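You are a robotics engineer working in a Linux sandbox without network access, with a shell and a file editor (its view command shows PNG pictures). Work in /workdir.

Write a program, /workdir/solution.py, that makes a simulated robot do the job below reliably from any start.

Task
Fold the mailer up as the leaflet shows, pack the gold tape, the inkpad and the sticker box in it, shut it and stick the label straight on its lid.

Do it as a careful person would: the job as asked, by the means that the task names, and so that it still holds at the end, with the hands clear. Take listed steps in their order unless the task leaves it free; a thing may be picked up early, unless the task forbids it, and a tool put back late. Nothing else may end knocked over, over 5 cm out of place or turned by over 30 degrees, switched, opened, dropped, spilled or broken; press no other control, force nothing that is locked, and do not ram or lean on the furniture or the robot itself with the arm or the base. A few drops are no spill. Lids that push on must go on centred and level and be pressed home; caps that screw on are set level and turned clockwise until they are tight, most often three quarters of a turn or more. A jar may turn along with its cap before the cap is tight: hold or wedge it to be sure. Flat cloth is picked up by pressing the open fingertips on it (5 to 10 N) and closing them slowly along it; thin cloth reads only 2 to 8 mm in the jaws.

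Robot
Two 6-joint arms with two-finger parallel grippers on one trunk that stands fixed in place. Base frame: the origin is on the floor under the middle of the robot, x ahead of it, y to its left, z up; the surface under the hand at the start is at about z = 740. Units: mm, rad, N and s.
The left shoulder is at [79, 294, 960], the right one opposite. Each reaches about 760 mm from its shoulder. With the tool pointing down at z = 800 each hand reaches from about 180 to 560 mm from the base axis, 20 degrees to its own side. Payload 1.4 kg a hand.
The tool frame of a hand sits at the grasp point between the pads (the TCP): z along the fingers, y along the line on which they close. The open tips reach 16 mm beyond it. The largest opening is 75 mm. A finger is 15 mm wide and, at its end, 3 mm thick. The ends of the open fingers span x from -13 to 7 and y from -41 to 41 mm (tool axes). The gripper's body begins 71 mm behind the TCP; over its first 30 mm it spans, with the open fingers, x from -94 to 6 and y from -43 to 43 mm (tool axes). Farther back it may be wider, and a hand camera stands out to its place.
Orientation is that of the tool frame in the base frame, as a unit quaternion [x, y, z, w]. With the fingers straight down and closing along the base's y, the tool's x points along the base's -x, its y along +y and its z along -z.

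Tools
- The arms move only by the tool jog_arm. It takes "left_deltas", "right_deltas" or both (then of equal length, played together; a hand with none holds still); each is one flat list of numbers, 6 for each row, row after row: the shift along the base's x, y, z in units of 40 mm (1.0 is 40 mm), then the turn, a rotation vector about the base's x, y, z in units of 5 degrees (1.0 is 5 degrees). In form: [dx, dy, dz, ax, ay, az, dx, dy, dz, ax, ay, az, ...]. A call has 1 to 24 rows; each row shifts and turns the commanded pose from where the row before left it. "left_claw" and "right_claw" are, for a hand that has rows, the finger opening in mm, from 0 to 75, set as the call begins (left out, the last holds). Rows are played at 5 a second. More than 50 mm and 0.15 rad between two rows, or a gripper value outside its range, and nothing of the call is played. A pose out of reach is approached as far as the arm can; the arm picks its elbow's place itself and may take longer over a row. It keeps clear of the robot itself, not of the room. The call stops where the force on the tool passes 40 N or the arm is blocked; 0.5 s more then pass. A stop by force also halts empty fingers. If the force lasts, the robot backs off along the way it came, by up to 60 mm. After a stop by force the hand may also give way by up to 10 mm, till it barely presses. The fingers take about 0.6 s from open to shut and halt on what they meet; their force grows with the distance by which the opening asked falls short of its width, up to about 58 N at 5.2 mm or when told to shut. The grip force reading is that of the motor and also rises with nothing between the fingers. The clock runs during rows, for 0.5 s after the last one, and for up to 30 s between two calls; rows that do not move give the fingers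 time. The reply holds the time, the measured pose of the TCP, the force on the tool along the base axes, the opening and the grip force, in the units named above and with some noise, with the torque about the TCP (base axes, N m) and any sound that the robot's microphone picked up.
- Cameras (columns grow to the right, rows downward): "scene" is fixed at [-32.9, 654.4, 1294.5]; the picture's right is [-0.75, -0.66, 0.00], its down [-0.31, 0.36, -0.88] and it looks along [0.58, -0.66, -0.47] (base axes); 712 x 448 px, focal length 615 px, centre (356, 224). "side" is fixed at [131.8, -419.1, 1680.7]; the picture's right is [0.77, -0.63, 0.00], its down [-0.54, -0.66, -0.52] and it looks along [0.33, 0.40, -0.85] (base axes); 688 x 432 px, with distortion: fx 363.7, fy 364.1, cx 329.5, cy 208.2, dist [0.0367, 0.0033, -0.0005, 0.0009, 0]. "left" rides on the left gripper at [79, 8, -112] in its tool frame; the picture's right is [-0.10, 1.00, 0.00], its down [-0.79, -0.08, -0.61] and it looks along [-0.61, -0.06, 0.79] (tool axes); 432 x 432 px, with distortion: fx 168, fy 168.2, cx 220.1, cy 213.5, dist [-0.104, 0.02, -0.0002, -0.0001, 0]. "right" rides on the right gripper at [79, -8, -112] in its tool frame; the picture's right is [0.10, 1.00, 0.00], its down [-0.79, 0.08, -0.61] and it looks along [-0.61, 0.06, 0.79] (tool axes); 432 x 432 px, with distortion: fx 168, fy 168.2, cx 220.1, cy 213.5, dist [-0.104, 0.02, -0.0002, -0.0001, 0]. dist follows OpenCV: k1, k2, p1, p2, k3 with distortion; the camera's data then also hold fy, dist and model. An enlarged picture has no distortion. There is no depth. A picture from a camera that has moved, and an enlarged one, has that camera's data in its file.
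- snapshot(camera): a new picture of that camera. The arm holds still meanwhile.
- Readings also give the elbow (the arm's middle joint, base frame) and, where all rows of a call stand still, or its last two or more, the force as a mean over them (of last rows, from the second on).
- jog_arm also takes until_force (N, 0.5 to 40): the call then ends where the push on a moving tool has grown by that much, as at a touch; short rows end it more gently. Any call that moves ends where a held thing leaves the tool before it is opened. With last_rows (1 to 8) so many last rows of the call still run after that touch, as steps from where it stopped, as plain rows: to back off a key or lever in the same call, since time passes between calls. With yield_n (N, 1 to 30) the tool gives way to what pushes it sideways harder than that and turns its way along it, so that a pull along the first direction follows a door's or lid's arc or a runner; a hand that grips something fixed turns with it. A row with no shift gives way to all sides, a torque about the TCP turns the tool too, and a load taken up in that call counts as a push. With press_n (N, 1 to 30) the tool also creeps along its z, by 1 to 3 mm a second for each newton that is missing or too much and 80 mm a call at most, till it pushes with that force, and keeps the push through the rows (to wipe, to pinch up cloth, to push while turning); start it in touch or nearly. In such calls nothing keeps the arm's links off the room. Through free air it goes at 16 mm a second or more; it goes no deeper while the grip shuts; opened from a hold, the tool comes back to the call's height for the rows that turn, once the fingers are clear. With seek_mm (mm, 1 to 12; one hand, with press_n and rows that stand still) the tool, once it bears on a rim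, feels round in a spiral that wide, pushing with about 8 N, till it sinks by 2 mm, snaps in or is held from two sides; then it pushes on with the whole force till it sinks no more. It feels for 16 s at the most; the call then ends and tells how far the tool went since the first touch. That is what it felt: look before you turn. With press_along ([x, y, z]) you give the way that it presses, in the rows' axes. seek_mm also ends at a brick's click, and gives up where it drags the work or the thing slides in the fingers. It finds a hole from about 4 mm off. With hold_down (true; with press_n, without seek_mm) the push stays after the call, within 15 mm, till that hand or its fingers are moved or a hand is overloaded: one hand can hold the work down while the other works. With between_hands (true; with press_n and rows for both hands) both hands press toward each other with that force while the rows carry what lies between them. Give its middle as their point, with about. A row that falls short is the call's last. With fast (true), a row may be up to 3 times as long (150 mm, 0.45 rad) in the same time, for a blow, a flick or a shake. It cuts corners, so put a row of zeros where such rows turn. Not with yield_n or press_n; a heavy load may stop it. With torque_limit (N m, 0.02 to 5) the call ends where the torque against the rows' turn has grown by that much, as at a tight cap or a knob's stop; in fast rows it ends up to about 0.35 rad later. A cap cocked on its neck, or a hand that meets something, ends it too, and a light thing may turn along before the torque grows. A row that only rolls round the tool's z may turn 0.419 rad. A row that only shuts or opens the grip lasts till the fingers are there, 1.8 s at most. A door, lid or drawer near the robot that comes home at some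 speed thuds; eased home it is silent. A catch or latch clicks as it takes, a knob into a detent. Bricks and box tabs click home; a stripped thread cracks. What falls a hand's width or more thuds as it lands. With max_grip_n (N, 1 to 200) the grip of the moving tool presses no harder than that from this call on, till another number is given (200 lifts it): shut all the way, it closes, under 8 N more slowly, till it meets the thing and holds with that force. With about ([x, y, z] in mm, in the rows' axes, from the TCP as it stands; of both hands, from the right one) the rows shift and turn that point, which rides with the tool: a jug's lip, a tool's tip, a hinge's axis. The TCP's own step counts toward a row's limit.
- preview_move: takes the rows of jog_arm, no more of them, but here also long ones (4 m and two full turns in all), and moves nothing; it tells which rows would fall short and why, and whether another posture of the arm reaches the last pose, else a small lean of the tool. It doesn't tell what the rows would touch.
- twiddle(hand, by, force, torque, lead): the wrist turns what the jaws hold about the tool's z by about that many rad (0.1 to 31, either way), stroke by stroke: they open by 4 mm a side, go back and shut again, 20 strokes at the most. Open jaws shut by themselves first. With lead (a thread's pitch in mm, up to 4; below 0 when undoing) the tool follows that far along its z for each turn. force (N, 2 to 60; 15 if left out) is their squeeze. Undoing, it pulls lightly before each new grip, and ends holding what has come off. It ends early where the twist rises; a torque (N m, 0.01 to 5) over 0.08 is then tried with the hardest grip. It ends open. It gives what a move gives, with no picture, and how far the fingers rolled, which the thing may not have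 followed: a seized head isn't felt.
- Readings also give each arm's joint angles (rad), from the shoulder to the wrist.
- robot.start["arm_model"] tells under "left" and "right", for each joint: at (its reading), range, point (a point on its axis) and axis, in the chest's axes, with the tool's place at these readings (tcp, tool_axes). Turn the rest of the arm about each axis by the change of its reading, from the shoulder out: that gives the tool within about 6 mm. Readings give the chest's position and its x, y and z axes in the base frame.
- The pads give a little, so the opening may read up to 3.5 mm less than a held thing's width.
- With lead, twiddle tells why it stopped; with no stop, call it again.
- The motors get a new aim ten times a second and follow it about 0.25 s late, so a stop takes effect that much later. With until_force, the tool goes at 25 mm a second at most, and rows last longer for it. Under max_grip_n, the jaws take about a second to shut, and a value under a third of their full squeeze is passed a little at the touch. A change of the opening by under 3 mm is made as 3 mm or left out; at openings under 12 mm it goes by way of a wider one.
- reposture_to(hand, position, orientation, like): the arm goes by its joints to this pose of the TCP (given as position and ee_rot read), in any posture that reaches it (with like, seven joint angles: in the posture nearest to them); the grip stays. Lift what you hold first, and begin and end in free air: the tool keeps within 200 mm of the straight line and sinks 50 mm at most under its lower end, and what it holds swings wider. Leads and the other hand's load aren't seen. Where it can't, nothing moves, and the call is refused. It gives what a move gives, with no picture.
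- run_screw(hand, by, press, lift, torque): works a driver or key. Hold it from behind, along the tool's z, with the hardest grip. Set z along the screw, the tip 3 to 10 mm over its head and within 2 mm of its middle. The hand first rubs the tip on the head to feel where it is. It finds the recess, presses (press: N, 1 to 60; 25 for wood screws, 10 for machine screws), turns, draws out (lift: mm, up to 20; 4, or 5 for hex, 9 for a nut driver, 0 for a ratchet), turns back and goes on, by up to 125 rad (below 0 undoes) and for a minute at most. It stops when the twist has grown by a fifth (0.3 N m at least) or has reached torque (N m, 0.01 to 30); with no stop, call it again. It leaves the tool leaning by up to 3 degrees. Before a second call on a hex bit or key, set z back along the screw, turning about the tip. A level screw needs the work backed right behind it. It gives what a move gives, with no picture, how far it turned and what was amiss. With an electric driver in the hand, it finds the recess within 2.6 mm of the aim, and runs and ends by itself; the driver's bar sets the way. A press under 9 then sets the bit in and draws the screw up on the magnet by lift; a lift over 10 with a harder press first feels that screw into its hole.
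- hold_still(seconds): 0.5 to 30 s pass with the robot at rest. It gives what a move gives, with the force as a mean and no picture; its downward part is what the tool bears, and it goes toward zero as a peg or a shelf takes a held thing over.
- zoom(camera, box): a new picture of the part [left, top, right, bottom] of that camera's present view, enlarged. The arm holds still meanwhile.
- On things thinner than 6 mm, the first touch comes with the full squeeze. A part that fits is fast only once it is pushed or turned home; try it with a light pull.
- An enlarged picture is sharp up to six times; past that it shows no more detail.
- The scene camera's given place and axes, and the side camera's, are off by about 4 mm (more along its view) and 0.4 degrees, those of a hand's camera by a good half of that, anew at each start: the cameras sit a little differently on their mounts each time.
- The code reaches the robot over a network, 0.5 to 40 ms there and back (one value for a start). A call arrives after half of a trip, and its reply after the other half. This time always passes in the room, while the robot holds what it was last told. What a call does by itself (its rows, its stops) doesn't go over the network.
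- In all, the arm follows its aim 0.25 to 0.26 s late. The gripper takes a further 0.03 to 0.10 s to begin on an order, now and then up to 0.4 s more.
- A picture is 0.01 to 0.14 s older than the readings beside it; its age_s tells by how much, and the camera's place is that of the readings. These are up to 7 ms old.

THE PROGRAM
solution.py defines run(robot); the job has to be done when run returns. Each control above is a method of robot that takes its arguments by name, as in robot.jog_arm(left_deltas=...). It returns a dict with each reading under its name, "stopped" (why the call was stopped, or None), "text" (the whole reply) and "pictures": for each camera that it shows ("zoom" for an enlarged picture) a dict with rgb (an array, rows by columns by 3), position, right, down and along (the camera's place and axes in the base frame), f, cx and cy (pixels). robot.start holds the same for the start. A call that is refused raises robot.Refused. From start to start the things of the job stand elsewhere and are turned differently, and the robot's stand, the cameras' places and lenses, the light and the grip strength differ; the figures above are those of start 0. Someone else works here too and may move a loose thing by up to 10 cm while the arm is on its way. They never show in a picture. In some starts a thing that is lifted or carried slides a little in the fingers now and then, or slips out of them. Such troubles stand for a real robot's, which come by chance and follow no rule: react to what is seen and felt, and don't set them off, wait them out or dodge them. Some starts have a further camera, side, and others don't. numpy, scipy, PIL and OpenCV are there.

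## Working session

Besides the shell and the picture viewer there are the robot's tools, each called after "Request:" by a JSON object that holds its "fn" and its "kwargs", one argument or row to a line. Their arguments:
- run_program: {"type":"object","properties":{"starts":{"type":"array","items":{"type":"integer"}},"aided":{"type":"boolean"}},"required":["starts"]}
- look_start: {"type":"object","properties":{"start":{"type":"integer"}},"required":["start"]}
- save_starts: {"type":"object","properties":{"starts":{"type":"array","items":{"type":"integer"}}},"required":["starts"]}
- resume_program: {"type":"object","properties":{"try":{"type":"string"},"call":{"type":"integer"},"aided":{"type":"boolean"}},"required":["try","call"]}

Start 0 reads:
time: 0.0
left_position: [346.5, 189.5, 966.1]
left_ee_rot: [0.003, 1.0, 0.0, 0.001]
left_wrist_force: [-0.6, -0.1, -1.1]
left_ft_torque: [-0.05, 0.04, 0.03]
left_grip_width: 75.1
left_grasp_force: 0.0
left_joint angles: [0.323, 0.293, 0.0, 1.543, 1.304, 1.571, 0.316]
left_elbow: [151.1, 269.1, 1213.0]
right_position: [273.2, -442.3, 962.4]
right_ee_rot: [0.006, 1.0, -0.001, -0.01]
right_wrist_force: [0.1, -0.1, -0.3]
right_ft_torque: [-0.02, 0.02, 0.0]
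right_grip_width: 75.1
right_grasp_force: 0.0
right_joint angles: [-0.501, 0.101, 0.0, 1.792, 1.264, 1.581, -0.489]
right_elbow: [101.0, -322.0, 1222.8]
chest position: [-0.1, -0.1, 959.8]
chest axes: [[1.0, 0.0004, 0.0], [-0.0004, 1.0, 0.0], [0.0, 0.0, 1.0]]
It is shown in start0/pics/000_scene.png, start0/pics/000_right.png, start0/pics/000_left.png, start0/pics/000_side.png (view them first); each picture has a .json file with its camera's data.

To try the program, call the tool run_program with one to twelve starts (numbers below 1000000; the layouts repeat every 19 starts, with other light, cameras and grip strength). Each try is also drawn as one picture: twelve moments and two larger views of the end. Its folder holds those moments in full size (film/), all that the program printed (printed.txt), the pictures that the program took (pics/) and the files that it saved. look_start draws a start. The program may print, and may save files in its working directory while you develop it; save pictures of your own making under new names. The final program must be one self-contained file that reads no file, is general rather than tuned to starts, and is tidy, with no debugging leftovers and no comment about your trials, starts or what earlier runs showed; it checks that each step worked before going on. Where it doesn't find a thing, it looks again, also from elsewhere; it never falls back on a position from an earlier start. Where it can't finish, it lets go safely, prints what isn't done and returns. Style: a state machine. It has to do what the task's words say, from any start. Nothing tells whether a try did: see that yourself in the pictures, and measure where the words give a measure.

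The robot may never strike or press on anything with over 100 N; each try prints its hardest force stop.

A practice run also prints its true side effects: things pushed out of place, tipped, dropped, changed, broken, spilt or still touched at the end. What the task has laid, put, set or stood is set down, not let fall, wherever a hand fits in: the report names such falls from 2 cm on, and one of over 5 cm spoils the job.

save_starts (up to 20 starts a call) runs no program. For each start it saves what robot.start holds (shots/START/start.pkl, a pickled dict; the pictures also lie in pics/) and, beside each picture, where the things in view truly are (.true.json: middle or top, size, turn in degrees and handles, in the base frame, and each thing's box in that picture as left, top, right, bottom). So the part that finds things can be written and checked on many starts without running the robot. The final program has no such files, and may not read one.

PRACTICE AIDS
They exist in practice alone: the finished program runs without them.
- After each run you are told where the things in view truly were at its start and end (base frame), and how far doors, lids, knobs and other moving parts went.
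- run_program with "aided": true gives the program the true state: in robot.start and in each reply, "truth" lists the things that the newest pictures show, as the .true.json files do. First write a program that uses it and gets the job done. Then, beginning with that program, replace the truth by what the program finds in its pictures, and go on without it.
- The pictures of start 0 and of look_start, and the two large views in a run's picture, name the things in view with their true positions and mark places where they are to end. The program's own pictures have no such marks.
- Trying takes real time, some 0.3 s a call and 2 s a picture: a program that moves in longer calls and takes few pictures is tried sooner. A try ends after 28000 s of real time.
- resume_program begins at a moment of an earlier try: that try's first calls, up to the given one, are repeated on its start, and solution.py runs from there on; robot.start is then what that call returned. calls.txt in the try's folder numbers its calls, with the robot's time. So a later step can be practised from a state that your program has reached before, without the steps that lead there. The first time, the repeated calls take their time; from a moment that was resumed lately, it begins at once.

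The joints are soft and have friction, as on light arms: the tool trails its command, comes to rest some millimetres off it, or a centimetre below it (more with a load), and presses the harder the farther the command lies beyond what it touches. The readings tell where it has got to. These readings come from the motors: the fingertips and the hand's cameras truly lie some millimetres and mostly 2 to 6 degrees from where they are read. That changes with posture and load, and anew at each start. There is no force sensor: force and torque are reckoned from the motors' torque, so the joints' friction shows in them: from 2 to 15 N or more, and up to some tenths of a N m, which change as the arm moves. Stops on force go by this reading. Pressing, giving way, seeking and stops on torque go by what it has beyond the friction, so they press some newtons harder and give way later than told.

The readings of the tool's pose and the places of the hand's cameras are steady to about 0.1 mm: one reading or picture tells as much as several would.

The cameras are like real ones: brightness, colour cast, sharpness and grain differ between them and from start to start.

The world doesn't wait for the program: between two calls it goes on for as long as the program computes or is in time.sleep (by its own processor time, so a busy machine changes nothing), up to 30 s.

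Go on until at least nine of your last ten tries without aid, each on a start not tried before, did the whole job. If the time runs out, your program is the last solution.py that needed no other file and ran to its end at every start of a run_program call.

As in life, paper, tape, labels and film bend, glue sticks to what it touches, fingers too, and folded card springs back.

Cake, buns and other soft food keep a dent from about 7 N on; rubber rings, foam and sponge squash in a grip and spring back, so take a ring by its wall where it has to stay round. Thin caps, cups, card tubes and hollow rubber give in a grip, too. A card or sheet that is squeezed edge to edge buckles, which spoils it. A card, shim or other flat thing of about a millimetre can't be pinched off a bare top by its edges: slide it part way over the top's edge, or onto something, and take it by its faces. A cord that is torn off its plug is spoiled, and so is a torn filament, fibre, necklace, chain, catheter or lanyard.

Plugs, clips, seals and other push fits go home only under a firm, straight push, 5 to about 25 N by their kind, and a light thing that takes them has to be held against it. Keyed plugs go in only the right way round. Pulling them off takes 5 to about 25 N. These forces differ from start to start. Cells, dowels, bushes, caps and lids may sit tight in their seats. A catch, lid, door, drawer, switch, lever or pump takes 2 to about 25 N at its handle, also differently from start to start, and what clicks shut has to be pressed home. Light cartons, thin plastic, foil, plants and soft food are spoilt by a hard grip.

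```bash
cd /workdir; ls -laR . | head -60; cat start0/pics/*.json; nproc; free -g; python3 -c "import cv2, scipy, numpy; print(cv2.__version__, scipy.__version__, numpy.__version__)"
```

```text
.:
total 16
drwxr-xr-x  4 agent agent 4096 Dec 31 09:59 .
drwxr-xr-x 22 root  root  4096 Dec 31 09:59 ..
drwxr-xr-x  2 agent agent 4096 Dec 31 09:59 pics
drwxr-xr-x  3 agent agent 4096 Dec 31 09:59 start0

./pics:
total 8
drwxr-xr-x 2 agent agent 4096 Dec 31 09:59 .
drwxr-xr-x 4 agent agent 4096 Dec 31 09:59 ..

./start0:
total 12
drwxr-xr-x 3 agent agent 4096 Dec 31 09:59 .
drwxr-xr-x 4 agent agent 4096 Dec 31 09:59 ..
drwxr-xr-x 2 agent agent 4096 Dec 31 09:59 pics

./start0/pics:
total 1472
drwxr-xr-x 2 agent agent   4096 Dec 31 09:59 .
drwxr-xr-x 3 agent agent   4096 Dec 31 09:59 ..
-rw-r--r-- 1 agent agent    274 Jan  1  1970 000_left.json
-rw-r--r-- 1 agent agent 248125 Jan  1  1970 000_left.png
-rw-r--r-- 1 agent agent    274 Jan  1  1970 000_right.json
-rw-r--r-- 1 agent agent 306936 Jan  1  1970 000_right.png
-rw-r--r-- 1 agent agent    197 Jan  1  1970 000_scene.json
-rw-r--r-- 1 agent agent 448106 Jan  1  1970 000_scene.png
-rw-r--r-- 1 agent agent    275 Jan  1  1970 000_side.json
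-rw-r--r-- 1 agent agent 474546 Jan  1  1970 000_side.png
{"position": [266.1, 198.3, 1077.5], "right": [0.1037, 0.9946, -0.0015], "down": [0.7858, -0.081, 0.6132], "along": [0.6098, -0.0648, -0.7899], "f": 168.0, "cx": 220.1, "cy": 213.5, "fy": 168.2, "dist": [-0.104, 0.02, -0.0002, -0.0001, 0], "model": "radial", "age_s": 0.055}{"position": [195.9, -449.9, 1075.5], "right": [-0.0851, 0.9963, -0.001], "down": [0.7999, 0.0689, 0.5962], "along": [0.5941, 0.0499, -0.8028], "f": 168.0, "cx": 220.1, "cy": 213.5, "fy": 168.2, "dist": [-0.104, 0.02, -0.0002, -0.0001, 0], "model": "radial", "age_s": 0.022}{"position": [-32.9, 654.4, 1294.5], "right": [-0.7516, -0.6597, 0.0], "down": [-0.3117, 0.3551, -0.8814], "along": [0.5814, -0.6624, -0.4725], "f": 615.4, "cx": 356.0, "cy": 224.0, "age_s": 0.099}{"position": [131.8, -419.1, 1680.7], "right": [0.7737, -0.6336, 0.0], "down": [-0.5416, -0.6614, -0.5188], "along": [0.3287, 0.4014, -0.8549], "f": 363.7, "cx": 329.5, "cy": 208.2, "fy": 364.1, "dist": [0.0367, 0.0033, -0.0005, 0.0009, 0], "model": "radial", "age_s": 0.114}2
               total        used        free      shared  buff/cache   available
Mem:               3           0           3           0           0           3
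Swap:              0           0           0
4.12.0 1.16.1 2.3.5
```

View /workdir/start0/pics/000_scene.png

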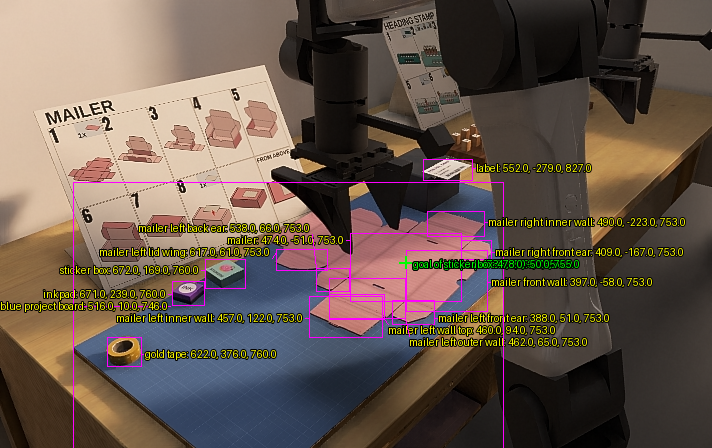

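View /workdir/start0/pics/000_side.png

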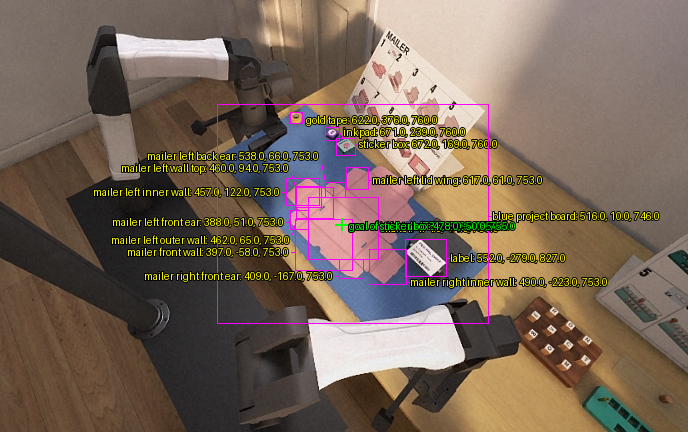

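View /workdir/start0/pics/000_left.png

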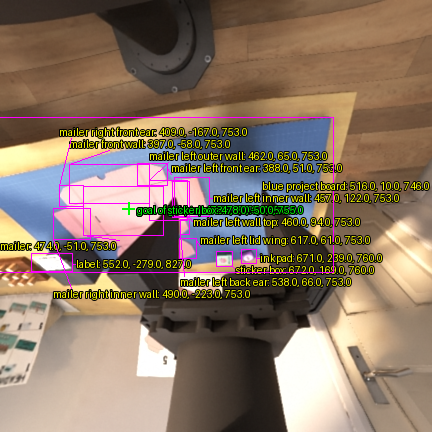

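View /workdir/start0/pics/000_right.png

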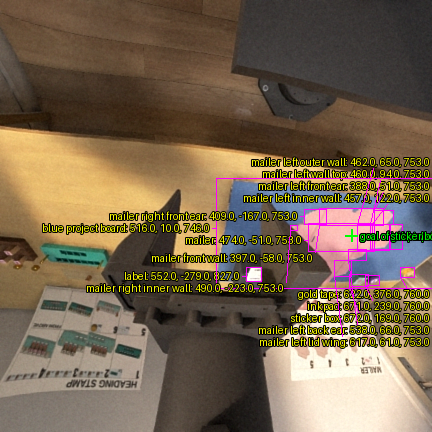

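Request:
{"fn": "save_starts", "kwargs": {
  "starts": [0,1,2,3,4,5,6,7,8,9,10,11,12,13,14,15,16,17,18]
}}

```text
shots/0: start.pkl, pics/000_scene.true.json, pics/000_right.true.json, pics/000_left.true.json, pics/000_side.true.json
shots/1: start.pkl, pics/000_scene.true.json, pics/000_right.true.json, pics/000_left.true.json, pics/000_side.true.json
shots/2: start.pkl, pics/000_scene.true.json, pics/000_right.true.json, pics/000_left.true.json, pics/000_side.true.json
shots/3: start.pkl, pics/000_scene.true.json, pics/000_right.true.json, pics/000_left.true.json, pics/000_side.true.json
shots/4: start.pkl, pics/000_scene.true.json, pics/000_right.true.json, pics/000_left.true.json, pics/000_side.true.json
shots/5: start.pkl, pics/000_scene.true.json, pics/000_right.true.json, pics/000_left.true.json, pics/000_side.true.json
shots/6: start.pkl, pics/000_scene.true.json, pics/000_right.true.json, pics/000_left.true.json, pics/000_side.true.json
shots/7: start.pkl, pics/000_scene.true.json, pics/000_right.true.json, pics/000_left.true.json, pics/000_side.true.json
shots/8: start.pkl, pics/000_scene.true.json, pics/000_right.true.json, pics/000_left.true.json, pics/000_side.true.json
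shots/9: start.pkl, pics/000_scene.true.json, pics/000_right.true.json, pics/000_left.true.json, pics/000_side.true.json
shots/10: start.pkl, pics/000_scene.true.json, pics/000_right.true.json, pics/000_left.true.json, pics/000_side.true.json
shots/11: start.pkl, pics/000_scene.true.json, pics/000_right.true.json, pics/000_left.true.json, pics/000_side.true.json
shots/12: start.pkl, pics/000_scene.true.json, pics/000_right.true.json, pics/000_left.true.json, pics/000_side.true.json
shots/13: start.pkl, pics/000_scene.true.json, pics/000_right.true.json, pics/000_left.true.json, pics/000_side.true.json
shots/14: start.pkl, pics/000_scene.true.json, pics/000_right.true.json, pics/000_left.true.json, pics/000_side.true.json
shots/15: start.pkl, pics/000_scene.true.json, pics/000_right.true.json, pics/000_left.true.json, pics/000_side.true.json
shots/16: start.pkl, pics/000_scene.true.json, pics/000_right.true.json, pics/000_left.true.json, pics/000_side.true.json
shots/17: start.pkl, pics/000_scene.true.json, pics/000_right.true.json, pics/000_left.true.json, pics/000_side.true.json
shots/18: start.pkl, pics/000_scene.true.json, pics/000_right.true.json, pics/000_left.true.json, pics/000_side.true.json
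```

```bash
cd /workdir; cat > solution.py <<'EOF'
import numpy as np
from PIL import Image
def run(robot):
    print({k:(v if k not in('pictures',) else None) for k,v in robot.start.items()})
    print([m for m in dir(robot) if not m.startswith('_')])
    for i,b in enumerate([[30,60,310,290],[35,90,175,200],[150,65,290,180],[60,180,200,290],[160,140,310,250],[270,180,510,345],[400,140,490,210],[90,240,270,380]]):
        r=robot.zoom(camera='scene',box=b)
        print(r['text'], {k:v for k,v in r['pictures']['zoom'].items() if k!='rgb'}, r['pictures']['zoom']['rgb'].shape)
    for b in [[340,20,500,190],[270,150,470,300],[390,220,480,300]]:
        r=robot.zoom(camera='side',box=b)
        print(r['text'])
EOF
```

```text
(no output)
```

Request:
{"fn": "run_program", "kwargs": {
  "starts": [0],
  "aided": true
}}

```text
start 0: the program ran to its end; ended at 1 s after 11 calls; force stops 0; side effects: none; picture: runs/002_start0/film.png
truly, at the start (base frame, mm): mailer middle [474.0, -51.0, 753.0], turned -84.0 degrees; gold tape middle [622.0, 376.0, 760.0], turned 85.0 degrees; mailer inside top [478.0, -50.0, 755.0], turned -84.0 degrees; inkpad middle [671.0, 239.0, 760.0], turned -163.0 degrees; sticker box middle [672.0, 169.0, 760.0], turned 176.0 degrees; label middle [552.0, -279.0, 827.0], turned -89.0 degrees; mailer left inner wall middle [457.0, 122.0, 753.0], turned to -0.0 degrees (shut 90.0, open 0.0); mailer left front ear middle [388.0, 51.0, 753.0], turned to -0.0 degrees (shut 90.0, open 0.0); mailer left wall top middle [460.0, 94.0, 753.0], turned to -0.0 degrees (shut 90.0, open 0.0); mailer left outer wall middle [462.0, 65.0, 753.0], turned to 0.0 degrees (shut 90.0, open 0.0); mailer left back ear middle [538.0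, 66.0, 753.0], turned to 0.0 degrees (shut 90.0, open 0.0); blue project board middle [516.0, 10.0, 746.0], turned -89.0 degrees; mailer front wall middle [397.0, -58.0, 753.0], turned to 0.0 degrees (shut 90.0, open 0.0); mailer right front ear middle [409.0, -167.0, 753.0], turned to -0.0 degrees (shut 90.0, open 0.0); mailer right inner wall middle [490.0, -223.0, 753.0], turned to -0.0 degrees (shut 90.0, open 0.0); mailer left lid wing middle [617.0, 61.0, 753.0], turned to 0.0 degrees (shut 90.0, open 0.0)
truly, at the end (base frame, mm): mailer middle [474.0, -51.0, 753.0], turned -84.0 degrees; gold tape middle [622.0, 376.0, 760.0], turned 85.0 degrees; mailer inside top [478.0, -50.0, 755.0], turned -84.0 degrees; inkpad middle [671.0, 239.0, 760.0], turned -163.0 degrees; sticker box middle [672.0, 169.0, 760.0], turned 176.0 degrees; label middle [552.0, -279.0, 827.0], turned -89.0 degrees; mailer left inner wall middle [457.0, 122.0, 753.0], turned to -0.0 degrees (shut 90.0, open 0.0); mailer left front ear middle [388.0, 51.0, 753.0], turned to -0.0 degrees (shut 90.0, open 0.0); mailer left wall top middle [460.0, 94.0, 753.0], turned to -0.0 degrees (shut 90.0, open 0.0); mailer left outer wall middle [462.0, 65.0, 753.0], turned to 0.0 degrees (shut 90.0, open 0.0); mailer left back ear middle [538.0, 66.0, 753.0], turned to 0.0 degrees (shut 90.0, open 0.0); blue project board middle [516.0, 10.0, 746.0], turned -89.0 degrees; mailer front wall middle [397.0, -58.0, 753.0], turned to 0.0 degrees (shut 90.0, open 0.0); mailer right front ear middle [409.0, -167.0, 753.0], turned to -0.0 degrees (shut 90.0, open 0.0); mailer right inner wall middle [490.0, -223.0, 753.0], turned to -0.0 degrees (shut 90.0, open 0.0); mailer left lid wing middle [617.0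, 61.0, 753.0], turned to 0.0 degrees (shut 90.0, open 0.0)
truly, parts that move: mailer left inner wall turns from 90 (shut) to 0 (open) degrees: -0 at the start, -0 to -0 on the way, -0 at the end; mailer left front ear turns from 90 (shut) to 0 (open) degrees: -0 at the start, -0 to -0 on the way, -0 at the end; mailer left wall top turns from 90 (shut) to 0 (open) degrees: -0 at the start, -0 to -0 on the way, -0 at the end; mailer left outer wall turns from 90 (shut) to 0 (open) degrees: 0 at the start, 0 to 0 on the way, 0 at the end; mailer left back ear turns from 90 (shut) to 0 (open) degrees: 0 at the start, 0 to 0 on the way, 0 at the end; mailer front wall turns from 90 (shut) to 0 (open) degrees: 0 at the start, 0 to 0 on the way, 0 at the end; mailer right front ear turns from 90 (shut) to 0 (open) degrees: -0 at the start, -0 to -0 on the way, -0 at the end; mailer right inner wall turns from 90 (shut) to 0 (open) degrees: -0 at the start, -0 to -0 on the way, -0 at the end
1.95 times; it has an f, cx and cy of its own {'position': array([ -32.9,  654.4, 1294.5]), 'right': array([-0.7516, -0.6597,  0.    ]), 'down': array([-0.3117,  0.3551, -0.8814]), 'along': array([ 0.5814, -0.6624, -0.4725]), 'f': 1198.8, 'cx': 693.4, 'cy': 319.4, 'age_s': 0.083} (448, 712, 3)
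4.07 times; it has an f, cx and cy of its own {'position': array([ -32.9,  654.4, 1294.5]), 'right': array([-0.7516, -0.6597,  0.    ]), 'down': array([-0.3117,  0.3551, -0.8814]), 'along': array([ 0.5814, -0.6624, -0.4725]), 'f': 2506.5, 'cx': 1378.3, 'cy': 545.7, 'age_s': 0.067} (448, 712, 3)
3.90 times; it has an f, cx and cy of its own {'position': array([ -32.9,  654.4, 1294.5]), 'right': array([-0.7516, -0.6597,  0.    ]), 'down': array([-0.3117,  0.3551, -0.8814]), 'along': array([ 0.5814, -0.6624, -0.4725]), 'f': 2397.5, 'cx': 885.8, 'cy': 619.4, 'age_s': 0.117} (448, 712, 3)
4.07 times; it has an f, cx and cy of its own {'position': array([ -32.9,  654.4, 1294.5]), 'right': array([-0.7516, -0.6597,  0.    ]), 'down': array([-0.3117,  0.3551, -0.8814]), 'along': array([ 0.5814, -0.6624, -0.4725]), 'f': 2506.5, 'cx': 1276.4, 'cy': 179.2, 'age_s': 0.09} (448, 712, 3)
4.07 times; it has an f, cx and cy of its own {'position': array([ -32.9,  654.4, 1294.5]), 'right': array([-0.7516, -0.6597,  0.    ]), 'down': array([-0.3117,  0.3551, -0.8814]), 'along': array([ 0.5814, -0.6624, -0.4725]), 'f': 2506.5, 'cx': 848.8, 'cy': 342.1, 'age_s': 0.064} (448, 712, 3)
2.72 times; it has an f, cx and cy of its own {'position': array([ -32.9,  654.4, 1294.5]), 'right': array([-0.7516, -0.6597,  0.    ]), 'down': array([-0.3117,  0.3551, -0.8814]), 'along': array([ 0.5814, -0.6624, -0.4725]), 'f': 1671.0, 'cx': 263.7, 'cy': 119.5, 'age_s': 0.104} (448, 712, 3)
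6.40 times; it has an f, cx and cy of its own {'position': array([ -32.9,  654.4, 1294.5]), 'right': array([-0.7516, -0.6597,  0.    ]), 'down': array([-0.3117,  0.3551, -0.8814]), 'along': array([ 0.5814, -0.6624, -0.4725]), 'f': 3938.8, 'cx': -213.6, 'cy': 537.6, 'age_s': 0.087} (448, 712, 3)
3.20 times; it has an f, cx and cy of its own {'position': array([ -32.9,  654.4, 1294.5]), 'right': array([-0.7516, -0.6597,  0.    ]), 'down': array([-0.3117,  0.3551, -0.8814]), 'along': array([ 0.5814, -0.6624, -0.4725]), 'f': 1969.4, 'cx': 919.2, 'cy': -51.2, 'age_s': 0.071} (448, 712, 3)
2.58 times; it has an f, cx and cy of its own
2.90 times; it has an f, cx and cy of its own
5.44 times; it has an f, cx and cy of its own
```

```bash
cd /workdir; ls runs/002_start0 runs/002_start0/*/; head -c 9000 runs/002_start0/printed.txt; echo; cat runs/002_start0/calls.txt | head -5
```

```text
runs/002_start0:
calls.txt
film
film.png
pics
printed.txt
solution.py

runs/002_start0/film/:
00_0s.png
01_0s.png
02_0s.png
03_0s.png
04_0s.png
05_0s.png
06_1s.png
07_1s.png
08_1s.png
09_1s.png
10_1s.png
11_1s.png

runs/002_start0/pics/:
000_left.json
000_left.png
000_right.json
000_right.png
000_scene.json
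000_scene.png
000_side.json
000_side.png
001_zoom.json
001_zoom.png
002_zoom.json
002_zoom.png
003_zoom.json
003_zoom.png
004_zoom.json
004_zoom.png
005_zoom.json
005_zoom.png
006_zoom.json
006_zoom.png
007_zoom.json
007_zoom.png
008_zoom.json
008_zoom.png
009_zoom.json
009_zoom.png
010_zoom.json
010_zoom.png
011_zoom.json
011_zoom.png
{'stopped': None, 'text': 'time: 0.0\nleft_position: [346.5, 189.5, 966.1]\nleft_ee_rot: [0.003, 1.0, 0.0, 0.001]\nleft_wrist_force: [-0.6, -0.1, -1.1]\nleft_ft_torque: [-0.05, 0.04, 0.03]\nleft_grip_width: 75.1\nleft_grasp_force: 0.0\nleft_joint angles: [0.323, 0.293, 0.0, 1.543, 1.304, 1.571, 0.316]\nleft_elbow: [151.1, 269.1, 1213.0]\nright_position: [273.2, -442.3, 962.4]\nright_ee_rot: [0.006, 1.0, -0.001, -0.01]\nright_wrist_force: [0.1, -0.1, -0.3]\nright_ft_torque: [-0.02, 0.02, 0.0]\nright_grip_width: 75.1\nright_grasp_force: 0.0\nright_joint angles: [-0.501, 0.101, 0.0, 1.792, 1.264, 1.581, -0.489]\nright_elbow: [101.0, -322.0, 1222.8]\nchest position: [-0.1, -0.1, 959.8]\nchest axes: [[1.0, 0.0004, 0.0], [-0.0004, 1.0, 0.0], [0.0, 0.0, 1.0]]', 'time': 0.0, 'left_position': [346.5, 189.5, 966.1], 'left_ee_rot': [0.003, 1.0, 0.0, 0.001], 'left_wrist_force': [-0.6, -0.1, -1.1], 'left_ft_torque': [-0.05, 0.04, 0.03], 'left_grip_width': 75.1, 'left_grasp_force': 0.0, 'left_joint angles': [0.323, 0.293, 0.0, 1.543, 1.304, 1.571, 0.316], 'left_elbow': [151.1, 269.1, 1213.0], 'right_position': [273.2, -442.3, 962.4], 'right_ee_rot': [0.006, 1.0, -0.001, -0.01], 'right_wrist_force': [0.1, -0.1, -0.3], 'right_ft_torque': [-0.02, 0.02, 0.0], 'right_grip_width': 75.1, 'right_grasp_force': 0.0, 'right_joint angles': [-0.501, 0.101, 0.0, 1.792, 1.264, 1.581, -0.489], 'right_elbow': [101.0, -322.0, 1222.8], 'chest position': [-0.1, -0.1, 959.8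], 'chest axes': [[1.0, 0.0004, 0.0], [-0.0004, 1.0, 0.0], [0.0, 0.0, 1.0]], 'truth': [{'name': 'mailer', 'centre': [474.0, -51.0, 753.0], 'size': [181.0, 103.0, 3.0], 'yaw': -84.0, 'tilt': 0, 'foot_top_z': [752.0, 755.0]}, {'name': 'gold tape', 'centre': [622.0, 376.0, 760.0], 'size': [40.0, 40.0, 16.0], 'yaw': 85.0, 'tilt': 0, 'foot_top_z': [752.0, 768.0]}, {'name': 'mailer inside', 'top': [478.0, -50.0, 755.0], 'size': [137.0, 76.0], 'yaw': -84.0}, {'name': 'inkpad', 'centre': [671.0, 239.0, 760.0], 'size': [34.0, 34.0, 16.0], 'yaw': -163.0, 'tilt': 0, 'foot_top_z': [752.0, 768.0]}, {'name': 'sticker box', 'centre': [672.0, 169.0, 760.0], 'size': [44.0, 44.0, 16.0], 'yaw': 176.0, 'tilt': 0, 'foot_top_z': [752.0, 768.0]}, {'name': 'label', 'centre': [552.0, -279.0, 827.0], 'size': [85.0, 56.0, 0.0], 'yaw': -89.0, 'tilt': 0, 'foot_top_z': [827.0, 828.0]}, {'name': 'mailer left inner wall', 'centre': [457.0, 122.0, 753.0], 'handles': [[455.0, 139.0, 753.0]], 'moves': 'turns', 'axis': [1.0, 0.1, 0.0], 'pivot': [459.0, 97.0, 753.0], 'now': -0.0, 'shut_open': [90.0, 0.0]}, {'name': 'mailer left front ear', 'centre': [388.0, 51.0, 753.0], 'handles': [[390.0, 68.0, 753.0]], 'moves': 'turns', 'axis': [1.0, 0.1, 0.0], 'pivot': [388.0, 29.0, 753.0], 'now': -0.0, 'shut_open': [90.0, 0.0]}, {'name': 'mailer left wall top', 'centre': [460.0, 94.0, 753.0], 'moves': 'turns', 'axis': [1.0, 0.1, 0.0], 'pivot': [460.0, 90.0, 753.0], 'now': -0.0, 'shut_open': [90.0, 0.0]}, {'name': 'mailer left outer wall', 'centre': [462.0, 65.0, 753.0], 'moves': 'turns', 'axis': [1.0, 0.1, 0.0], 'pivot': [465.0, 40.0, 753.0], 'now': 0.0, 'shut_open': [90.0, 0.0]}, {'name': 'mailer left back ear', 'centre': [538.0, 66.0, 753.0], 'handles': [[533.0, 82.0, 753.0]], 'moves': 'turns', 'axis': [1.0, 0.1, 0.0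], 'pivot': [543.0, 44.0, 753.0], 'now': 0.0, 'shut_open': [90.0, 0.0]}, {'name': 'blue project board', 'centre': [516.0, 10.0, 746.0], 'size': [800.0, 370.0, 12.0], 'yaw': -89.0, 'tilt': 0, 'foot_top_z': [740.0, 752.0]}, {'name': 'mailer front wall', 'centre': [397.0, -58.0, 753.0], 'moves': 'turns', 'axis': [-0.1, 1.0, 0.0], 'pivot': [422.0, -56.0, 753.0], 'now': 0.0, 'shut_open': [90.0, 0.0]}, {'name': 'mailer right front ear', 'centre': [409.0, -167.0, 753.0], 'handles': [[415.0, -184.0, 753.0]], 'moves': 'turns', 'axis': [-1.0, -0.1, 0.0], 'pivot': [405.0, -145.0, 753.0], 'now': -0.0, 'shut_open': [90.0, 0.0]}, {'name': 'mailer right inner wall', 'centre': [490.0, -223.0, 753.0], 'handles': [[492.0, -241.0, 753.0]], 'moves': 'turns', 'axis': [-1.0, -0.1, 0.0], 'pivot': [488.0, -199.0, 753.0], 'now': -0.0, 'shut_open': [90.0, 0.0]}, {'name': 'mailer left lid wing', 'centre': [617.0, 61.0, 753.0], 'handles': [[626.0, 78.0, 753.0]], 'moves': 'turns', 'axis': [1.0, 0.1, 0.0], 'pivot': [616.0, 43.0, 753.0], 'now': 0.0, 'shut_open': [90.0, 0.0]}], 'pictures': None, 'arm_model': {'left': {'at': [0.32341, 0.29356, 0.0, 1.54252, 1.30411, 1.5708, 0.3166], 'range': [[-2.58309, 3.01942], [-1.53589, 2.05949], [0.0, 0.0], [0.03491, 3.05433], [-1.53589, 1.53589], [0.03491, 3.10669], [-2.05949, 2.05949]], 'point': [[60.0, 300.0, -40.9], [79.0, 293.6, 0.0], [79.0, 293.6, 0.0], [151.4, 269.4, 252.7], [390.5, 189.2, 246.4], [428.0, 176.7, 172.4], [390.6, 189.2, 137.1]], 'axis': [[0.0, 0.0, -1.0], [0.3177, 0.9482, 0.0], [0.0, 0.0, 0.0], [0.3177, 0.9482, 0.0], [0.3177, 0.9482, 0.0], [0.9482, -0.3177, 0.0015], [-0.0014, 0.0005, 1.0]], 'slides': [False, False, False, False, False, False, False], 'tcp': [346.8, 189.4, 6.0], 'tool_axes': [[-1.0, 0.0066, -0.0014], [0.0066, 1.0, -0.0005], [0.0014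, -0.0005, -1.0]]}, 'right': {'at': [-0.50126, 0.10158, 0.0, 1.7928, 1.26362, 1.58162, -0.48869], 'range': [[-2.58309, 3.01942], [-1.53589, 2.05949], [0.0, 0.0], [0.03491, 3.05433], [-1.53589, 1.53589], [0.03491, 3.10669], [-2.05949, 2.05949]], 'point': [[60.0, -300.0, -40.9], [77.6, -309.6, 0.0], [77.6, -309.6, 0.0], [101.0, -322.5, 262.6], [321.5, -443.2, 241.6], [355.0, -461.6, 167.0], [319.7, -442.7, 132.3]], 'axis': [[0.0, 0.0, 1.0], [0.4805, 0.877, 0.0], [0.0, 0.0, 0.0], [0.4805, 0.877, 0.0], [0.4805, 0.877, 0.0], [-0.8769, 0.4804, 0.0165], [-0.0197, -0.0016, -0.9998]], 'slides': [False, False, False, False, False, False, False], 'tcp': [273.2, -442.4, 2.2], 'tool_axes': [[-0.9997, 0.0124, 0.0196], [0.0123, 0.9999, -0.0019], [-0.0197, -0.0016, -0.9998]]}}}
['Refused', 'start']
1.95 times; it has an f, cx and cy of its own {'position': array([ -32.9,  654.4, 1294.5]), 'right': array([-0.7516, -0.6597,  0.    ]), 'down': array([-0.3117,  0.3551, -0.8814]), 'along': array([ 0.5814, -0.6624, -0.4725]), 'f': 1198.8, 'cx': 693.4, 'cy': 319.4, 'age_s': 0.083} (448, 712, 3)
4.07 times; it has an f, cx and cy of its own {'position': array([ -32.9,  654.4, 1294.5]), 'right': array([-0.7516, -0.6597,  0.    ]), 'down': array([-0.3117,  0.3551, -0.8814]), 'along': array([ 0.5814, -0.6624, -0.4725]), 'f': 2506.5, 'cx': 1378.3, 'cy': 545.7, 'age_s': 0.067} (448, 712, 3)
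3.90 times; it has an f, cx and cy of its own {'position': array([ -32.9,  654.4, 1294.5]), 'right': array([-0.7516, -0.6597,  0.    ]), 'down': array([-0.3117,  0.3551, -0.8814]), 'along': array([ 0.5814, -0.6624, -0.4725]), 'f': 2397.5, 'cx': 885.8, 'cy': 619.4, 'age_s': 0.117} (448, 712, 3)
4.07 times; it has an f, cx and cy of its own {'position': array([ -32.9,  654.4, 1294.5]), 'right': array([-0.7516, -0.6597,  0.    ]), 'down': array([-0.3117,  0.3551, -0.8814]), 'along': array([ 0.5814, -0.6624, -0.4725]), 'f': 2506.5, 'cx': 1276.4, 'cy': 179.2, 'age_s': 0.09} (448, 712, 3)
4.07 times; it has an f, cx and cy of its own {'position': array([ -32.9,  654.4, 1294.5]), 'right': array([-0.7516, -0.6597,  0.    ]), 'down': array([-0.3117,  0.3551, -0.8814]), 'along': array([ 0.5814, -0.6624, -0.4725]), 'f': 2506.5, 'cx': 848.8, 'cy': 342.1, 'age_s': 0.064} (448, 712, 3)
2.72 times; it has an f, cx and cy of its own {'position': array([ -32.9,  654.4, 1294.5]), 'right': array([-0.7516, -0.6597,  0.    ]), 'down': array([-0.3117,  0.3551, -0.8814]), 'along': array([ 0.5814, -0.6624, -0.4725]), 'f': 1671.0, 'cx': 263.7, 'cy': 119.5, 'age_s': 0.104} (448, 712, 3)
6.40 times; it has an f, cx and cy of its own {'position': array([ -32.9,  654.4, 1294.5]), 'right': array([-0.7516, -0.6597,  0.    ]), 'down': array([-0.3117,  0.3551, -0.8814]), 'along': array([ 0.5814, -0.6624, -0.4725]), 'f': 3938.8, 'cx': -213.6, 'cy': 537.6, 'age_s': 0.087} (448, 712, 3)
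3.20 times; it has an f, cx and cy of its own {'position': array([ -32.9,  654.4, 1294.5]), 'right': array([-0.7516, -0.6597,  0.    ]), 'down': array([-0.3117,  0.3551, -0.8814]), 'along': array([ 0.5814, -0.6624, -0.4725]), 'f': 1969.4, 'cx': 919.2, 'cy': -51.2, 'age_s': 0.071} (448, 712, 3)
2.58 times; it has an f, cx and cy of its own
2.90 times; it has an f, cx and cy of its own
5.44 times; it has an f, cx and cy of its own

1 0.1 s zoom
2 0.1 s zoom
3 0.1 s zoom
4 0.2 s zoom
5 0.2 s zoom
```

```bash
cd /workdir; mkdir -p tools; cat > tools/mont.py <<'EOF'
#!/usr/bin/env python3
import sys
from PIL import Image, ImageDraw
def mont(files,out,cols=2,w=None,label=True):
    ims=[Image.open(f).convert('RGB') for f in files]
    if w: ims=[i.resize((w,int(i.height*w/i.width)),Image.LANCZOS) for i in ims]
    W=max(i.width for i in ims);H=max(i.height for i in ims)
    rows=(len(ims)+cols-1)//cols
    M=Image.new('RGB',(W*cols,H*rows))
    for k,i in enumerate(ims):
        if label:
            d=ImageDraw.Draw(i); t='/'.join(files[k].split('/')[-3:]); d.rectangle([0,0,6*len(t),11],fill=(0,0,0)); d.text((0,0),t,fill=(255,255,0))
        M.paste(i,((k%cols)*W,(k//cols)*H))
    M.save(out)
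if __name__=='__main__':
    out,cols,w=sys.argv[1],int(sys.argv[2]),int(sys.argv[3])
    mont(sys.argv[4:],out,cols,w or None)
EOF
chmod +x tools/mont.py; P=runs/002_start0/pics; tools/mont.py /tmp/m.png 2 0 $P/002_zoom.png $P/003_zoom.png $P/004_zoom.png $P/005_zoom.png; tools/mont.py /tmp/m2.png 2 0 $P/006_zoom.png $P/007_zoom.png $P/010_zoom.png $P/011_zoom.png $P/009_zoom.png $P/008_zoom.png
```

```text
(no output)
```

View /tmp/m.png

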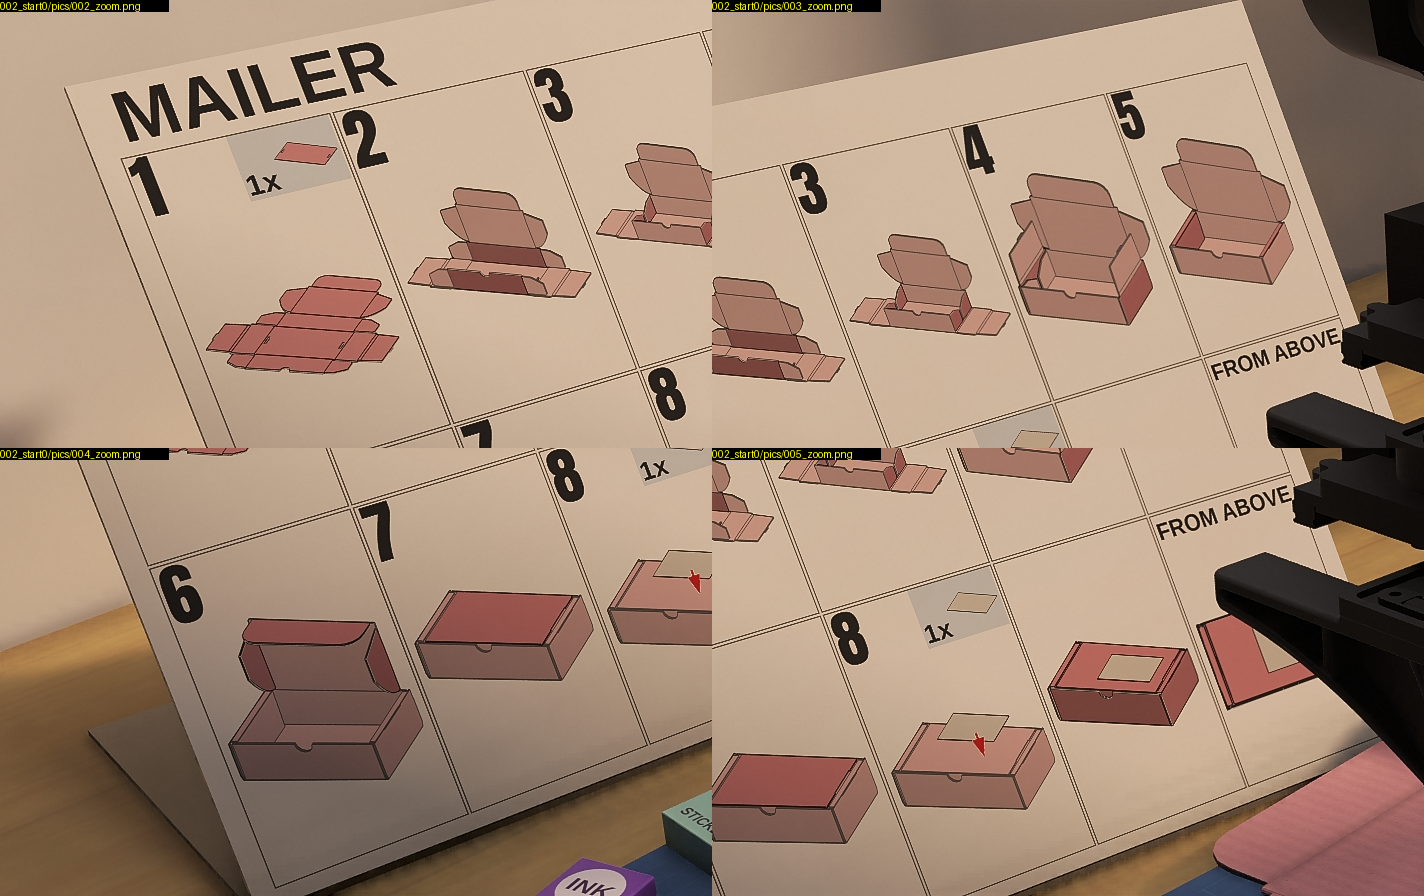

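View /tmp/m2.png

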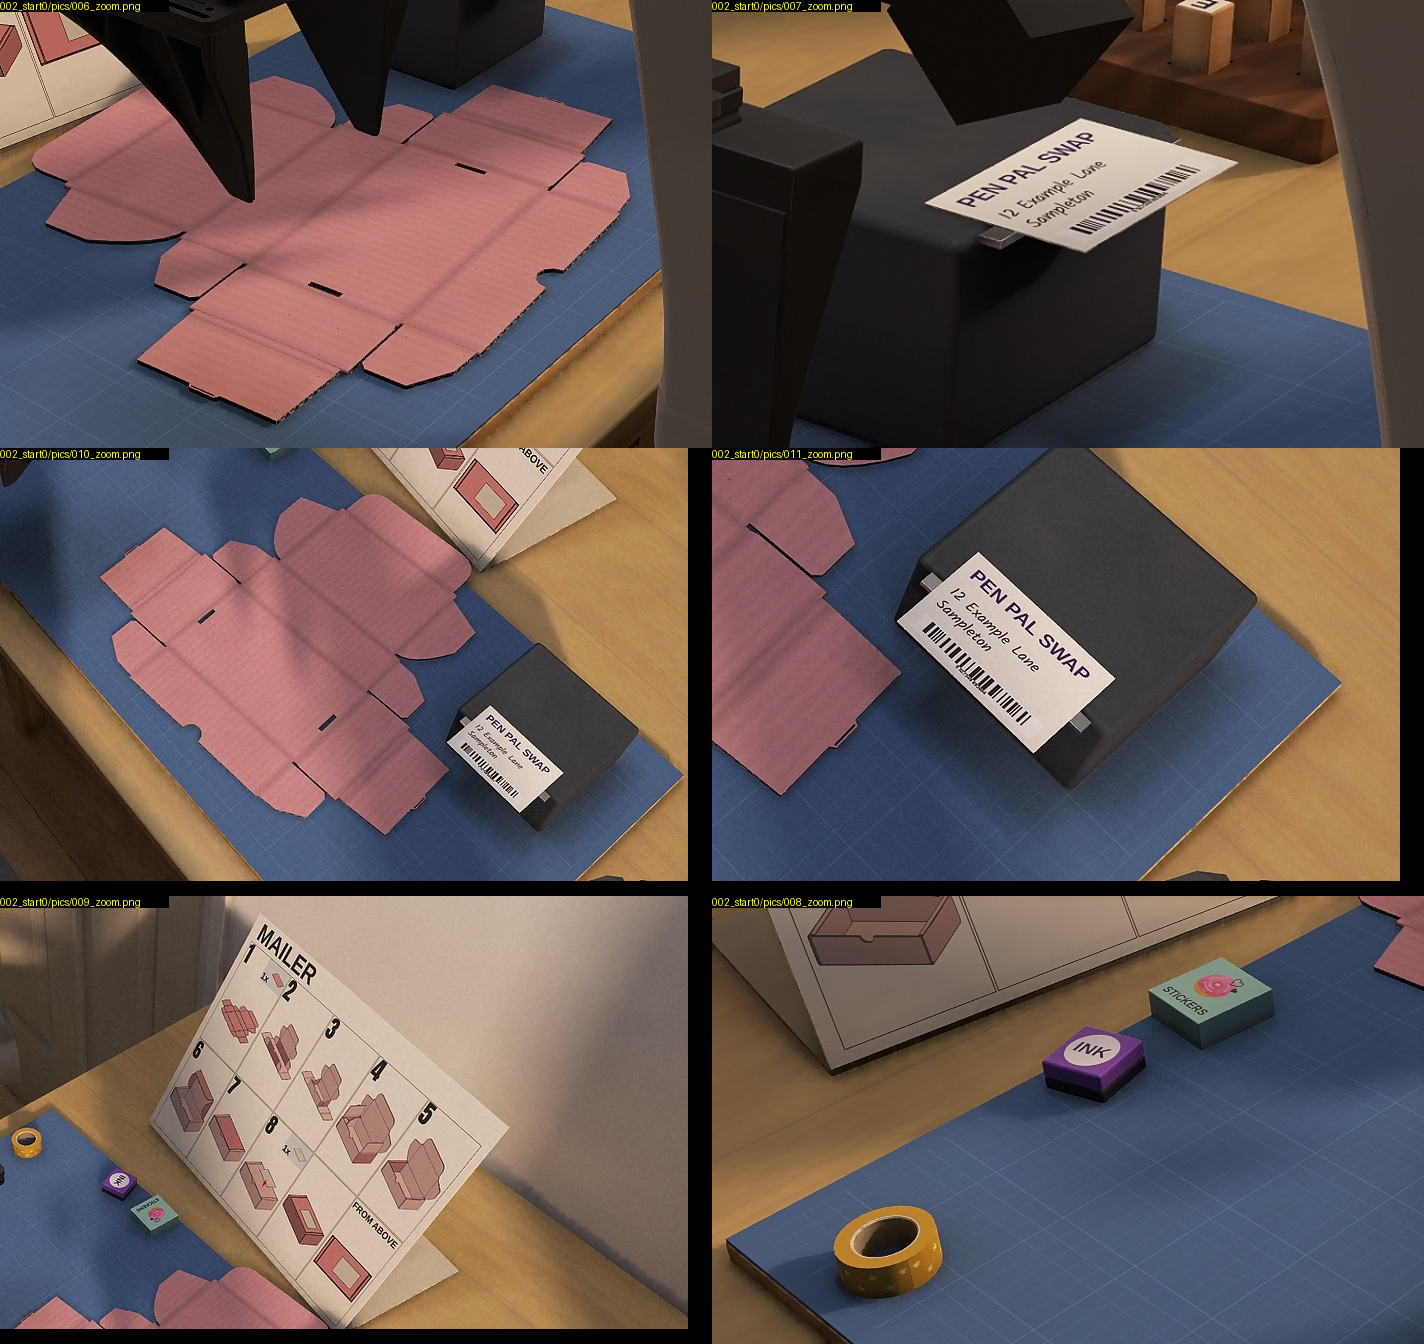

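```bash
cd /workdir; cat > tools/lay.py <<'EOF'
import json,glob,pickle,numpy as np
for s in range(19):
    T={}
    for f in glob.glob(f'shots/{s}/pics/*.true.json'):
        d=json.load(open(f))
        for t in (d if isinstance(d,list) else d['things']): T[t['name']]=t
    st=pickle.load(open(f'shots/{s}/start.pkl','rb'))
    def g(n):
        t=T.get(n)
        if not t: return n[:4]+':-'
        return f"{n[:4]}:{[int(x) for x in t.get('centre',t.get('top'))]}{[int(x) for x in t['size']]}{int(t['yaw'])}"
    print(s,*[g(n) for n in ['mailer','mailer inside','gold tape','inkpad','sticker box','label']], list(st['pictures']), np.round(st['pictures']['scene']['position']), [n for n in T if not n.startswith('mailer') and n not in ('gold tape','inkpad','sticker box','label')])
EOF
python3 tools/lay.py; tools/mont.py /tmp/m.png 4 480 $(for i in $(seq 0 18); do echo shots/$i/pics/000_scene.png; done)
```

```text
0 mail:[474, -51, 753][181, 103, 3]-84 mail:[478, -50, 755][137, 76]-84 gold:[622, 376, 760][40, 40, 16]85 inkp:[671, 239, 760][34, 34, 16]-163 stic:[672, 169, 760][44, 44, 16]176 labe:[552, -279, 827][85, 56, 0]-89 ['scene', 'right', 'left', 'side'] [ -33.  654. 1294.] ['blue project board']
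1 mail:[554, 4, 753][181, 103, 3]65 mail:[550, 6, 755][137, 76]65 gold:[442, 327, 760][40, 40, 16]-55 inkp:[641, 362, 760][34, 34, 16]-141 stic:[535, 409, 760][44, 44, 16]-59 labe:[552, -266, 827][85, 56, 0]-86 ['scene', 'right', 'left', 'side'] [-151. -956. 1176.] []
2 mail:[472, 7, 753][181, 103, 3]121 mail:[469, 5, 755][137, 76]121 gold:[533, 352, 760][40, 40, 16]145 inkp:[352, 238, 760][34, 34, 16]103 stic:[523, 244, 760][44, 44, 16]146 labe:[426, -300, 827][85, 56, 0]-91 ['scene', 'right', 'left', 'side'] [ 772.  877. 1205.] ['label feeder', 'letter b peg', 'letter o peg', 'letter e peg', 'letter v peg', 'letter m peg', 'letter peg holder', 'letter c peg']
3 mail:[411, 23, 753][181, 103, 3]-89 mail:[415, 23, 755][137, 76]-89 gold:[512, 368, 760][40, 40, 16]-58 inkp:[635, 299, 760][34, 34, 16]-61 stic:[556, 181, 760][44, 44, 16]89 labe:[520, -266, 827][85, 56, 0]-89 ['scene', 'right', 'left', 'side'] [  25. -685. 1125.] ['blue project board']
4 mail:[262, -26, 753][181, 103, 3]-89 mail:[266, -26, 755][137, 76]-89 gold:[516, 193, 760][40, 40, 16]162 inkp:[422, 306, 760][34, 34, 16]-100 stic:[480, 290, 760][44, 44, 16]177 labe:[371, -314, 827][85, 56, 0]-89 ['scene', 'right', 'left', 'side'] [  17. 1064. 1345.] ['blue project board']
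5 mail:[455, 77, 753][181, 103, 3]-89 mail:[459, 77, 755][137, 76]-89 gold:[689, 394, 760][40, 40, 16]-66 inkp:[517, 363, 760][34, 34, 16]-118 stic:[715, 229, 759][44, 44, 16]-28 labe:[563, -212, 827][85, 56, 0]-89 ['scene', 'right', 'left', 'side'] [ 623.  939. 1220.] []
6 mail:[429, 58, 753][181, 103, 3]-90 mail:[433, 58, 755][137, 76]-90 gold:[530, 298, 760][40, 40, 16]48 inkp:[439, 300, 760][34, 34, 16]-68 stic:[507, 403, 760][44, 44, 16]-3 labe:[531, -233, 827][85, 56, 0]-90 ['scene', 'right', 'left', 'side'] [ 281. -732. 1162.] []
7 mail:[370, -105, 753][181, 103, 3]-103 mail:[374, -106, 755][137, 76]-103 gold:[531, 175, 760][40, 40, 16]-51 inkp:[599, 266, 760][34, 34, 16]-102 stic:[493, 320, 760][44, 44, 16]131 labe:[455, -350, 827][85, 56, 0]-92 ['scene', 'right', 'left', 'side'] [ 361.  946. 1084.] ['blue project board']
8 mail:[315, 128, 753][181, 103, 3]-90 mail:[319, 128, 755][137, 76]-90 gold:[540, 476, 760][40, 40, 16]146 inkp:[412, 494, 760][34, 34, 16]-84 stic:[542, 311, 760][44, 44, 16]-161 labe:[420, -161, 827][85, 56, 0]-90 ['scene', 'right', 'left', 'side'] [   8. -933. 1351.] ['blue project board', 'label feeder']
9 mail:[350, -62, 753][181, 103, 3]-8 mail:[351, -58, 755][137, 76]-8 gold:[512, 183, 760][40, 40, 16]-1 inkp:[256, 300, 760][34, 34, 16]60 stic:[516, 295, 760][44, 44, 16]148 labe:[355, -280, 827][85, 56, 0]-92 ['scene', 'right', 'left', 'side'] [ 149.  765. 1237.] ['blue project board']
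10 mail:[409, 106, 753][181, 103, 3]176 mail:[409, 102, 755][137, 76]176 gold:[365, 300, 760][40, 40, 16]92 inkp:[575, 373, 760][34, 34, 16]-93 stic:[515, 427, 760][44, 44, 16]-103 labe:[407, -240, 827][85, 56, 0]-92 ['scene', 'right', 'left', 'side'] [ 248. -751. 1112.] ['blue project board']
11 mail:[323, -12, 753][181, 103, 3]-87 mail:[327, -12, 755][137, 76]-87 gold:[335, 349, 760][40, 40, 16]71 inkp:[561, 263, 760][34, 34, 16]-34 stic:[480, 362, 760][44, 44, 16]172 labe:[444, -295, 827][85, 56, 0]-87 ['scene', 'right', 'left', 'side'] [ 369.  941. 1246.] ['blue project board']
12 mail:[298, 86, 753][181, 103, 3]-80 mail:[302, 87, 755][137, 76]-80 gold:[523, 436, 760][40, 40, 16]12 inkp:[418, 355, 760][34, 34, 16]-14 stic:[348, 364, 760][44, 44, 16]-39 labe:[371, -214, 827][85, 56, 0]-93 ['scene', 'right', 'left', 'side'] [  44. -708. 1106.] ['blue project board']
13 mail:[470, 29, 753][181, 103, 3]-89 mail:[474, 29, 755][137, 76]-89 gold:[732, 159, 758][40, 40, 16]5 inkp:[580, 320, 760][34, 34, 16]25 stic:[505, 360, 760][44, 44, 16]-125 labe:[578, -260, 827][85, 56, 0]-89 ['scene', 'right', 'left', 'side'] [ 377.  952. 1302.] ['blue project board']
14 mail:[430, 93, 753][181, 103, 3]-89 mail:[434, 93, 755][137, 76]-89 gold:[555, 457, 760][40, 40, 16]120 inkp:[437, 343, 760][34, 34, 16]31 stic:[598, 255, 760][44, 44, 16]179 labe:[539, -195, 827][85, 56, 0]-89 ['scene', 'right', 'left', 'side'] [-146.  634. 1226.] []
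15 mail:[318, 72, 753][181, 103, 3]-90 mail:[322, 72, 755][137, 76]-90 gold:[471, 294, 760][40, 40, 16]102 inkp:[396, 290, 760][34, 34, 16]-26 stic:[547, 406, 760][44, 44, 16]-28 labe:[421, -219, 827][85, 56, 0]-90 ['scene', 'right', 'left', 'side'] [ 485.  968. 1168.] ['blue project board']
16 mail:[422, 24, 753][181, 103, 3]-91 mail:[426, 24, 755][137, 76]-91 gold:[677, 126, 760][40, 40, 16]178 inkp:[628, 344, 760][34, 34, 16]115 stic:[613, 201, 760][44, 44, 16]121 labe:[519, -269, 827][85, 56, 0]-91 ['scene', 'right', 'left', 'side'] [ 326.  822. 1173.] []
17 mail:[526, 42, 753][181, 103, 3]28 mail:[524, 46, 755][137, 76]28 gold:[524, 313, 760][40, 40, 16]-77 inkp:[445, 374, 760][34, 34, 16]92 stic:[674, 437, 760][44, 44, 16]155 labe:[559, -169, 827][85, 56, 0]-88 ['scene', 'right', 'left', 'side'] [ 592. 1371. 1256.] ['letter b peg', 'letter o peg', 'letter m peg', 'letter e peg', 'label feeder', 'letter v peg']
18 mail:[431, 55, 753][181, 103, 3]-104 mail:[435, 54, 755][137, 76]-104 gold:[674, 172, 760][40, 40, 16]73 inkp:[563, 386, 760][34, 34, 16]44 stic:[668, 253, 760][44, 44, 16]131 labe:[524, -233, 827][85, 56, 0]-90 ['scene', 'right', 'left', 'side'] [  20.  742. 1130.] []
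```

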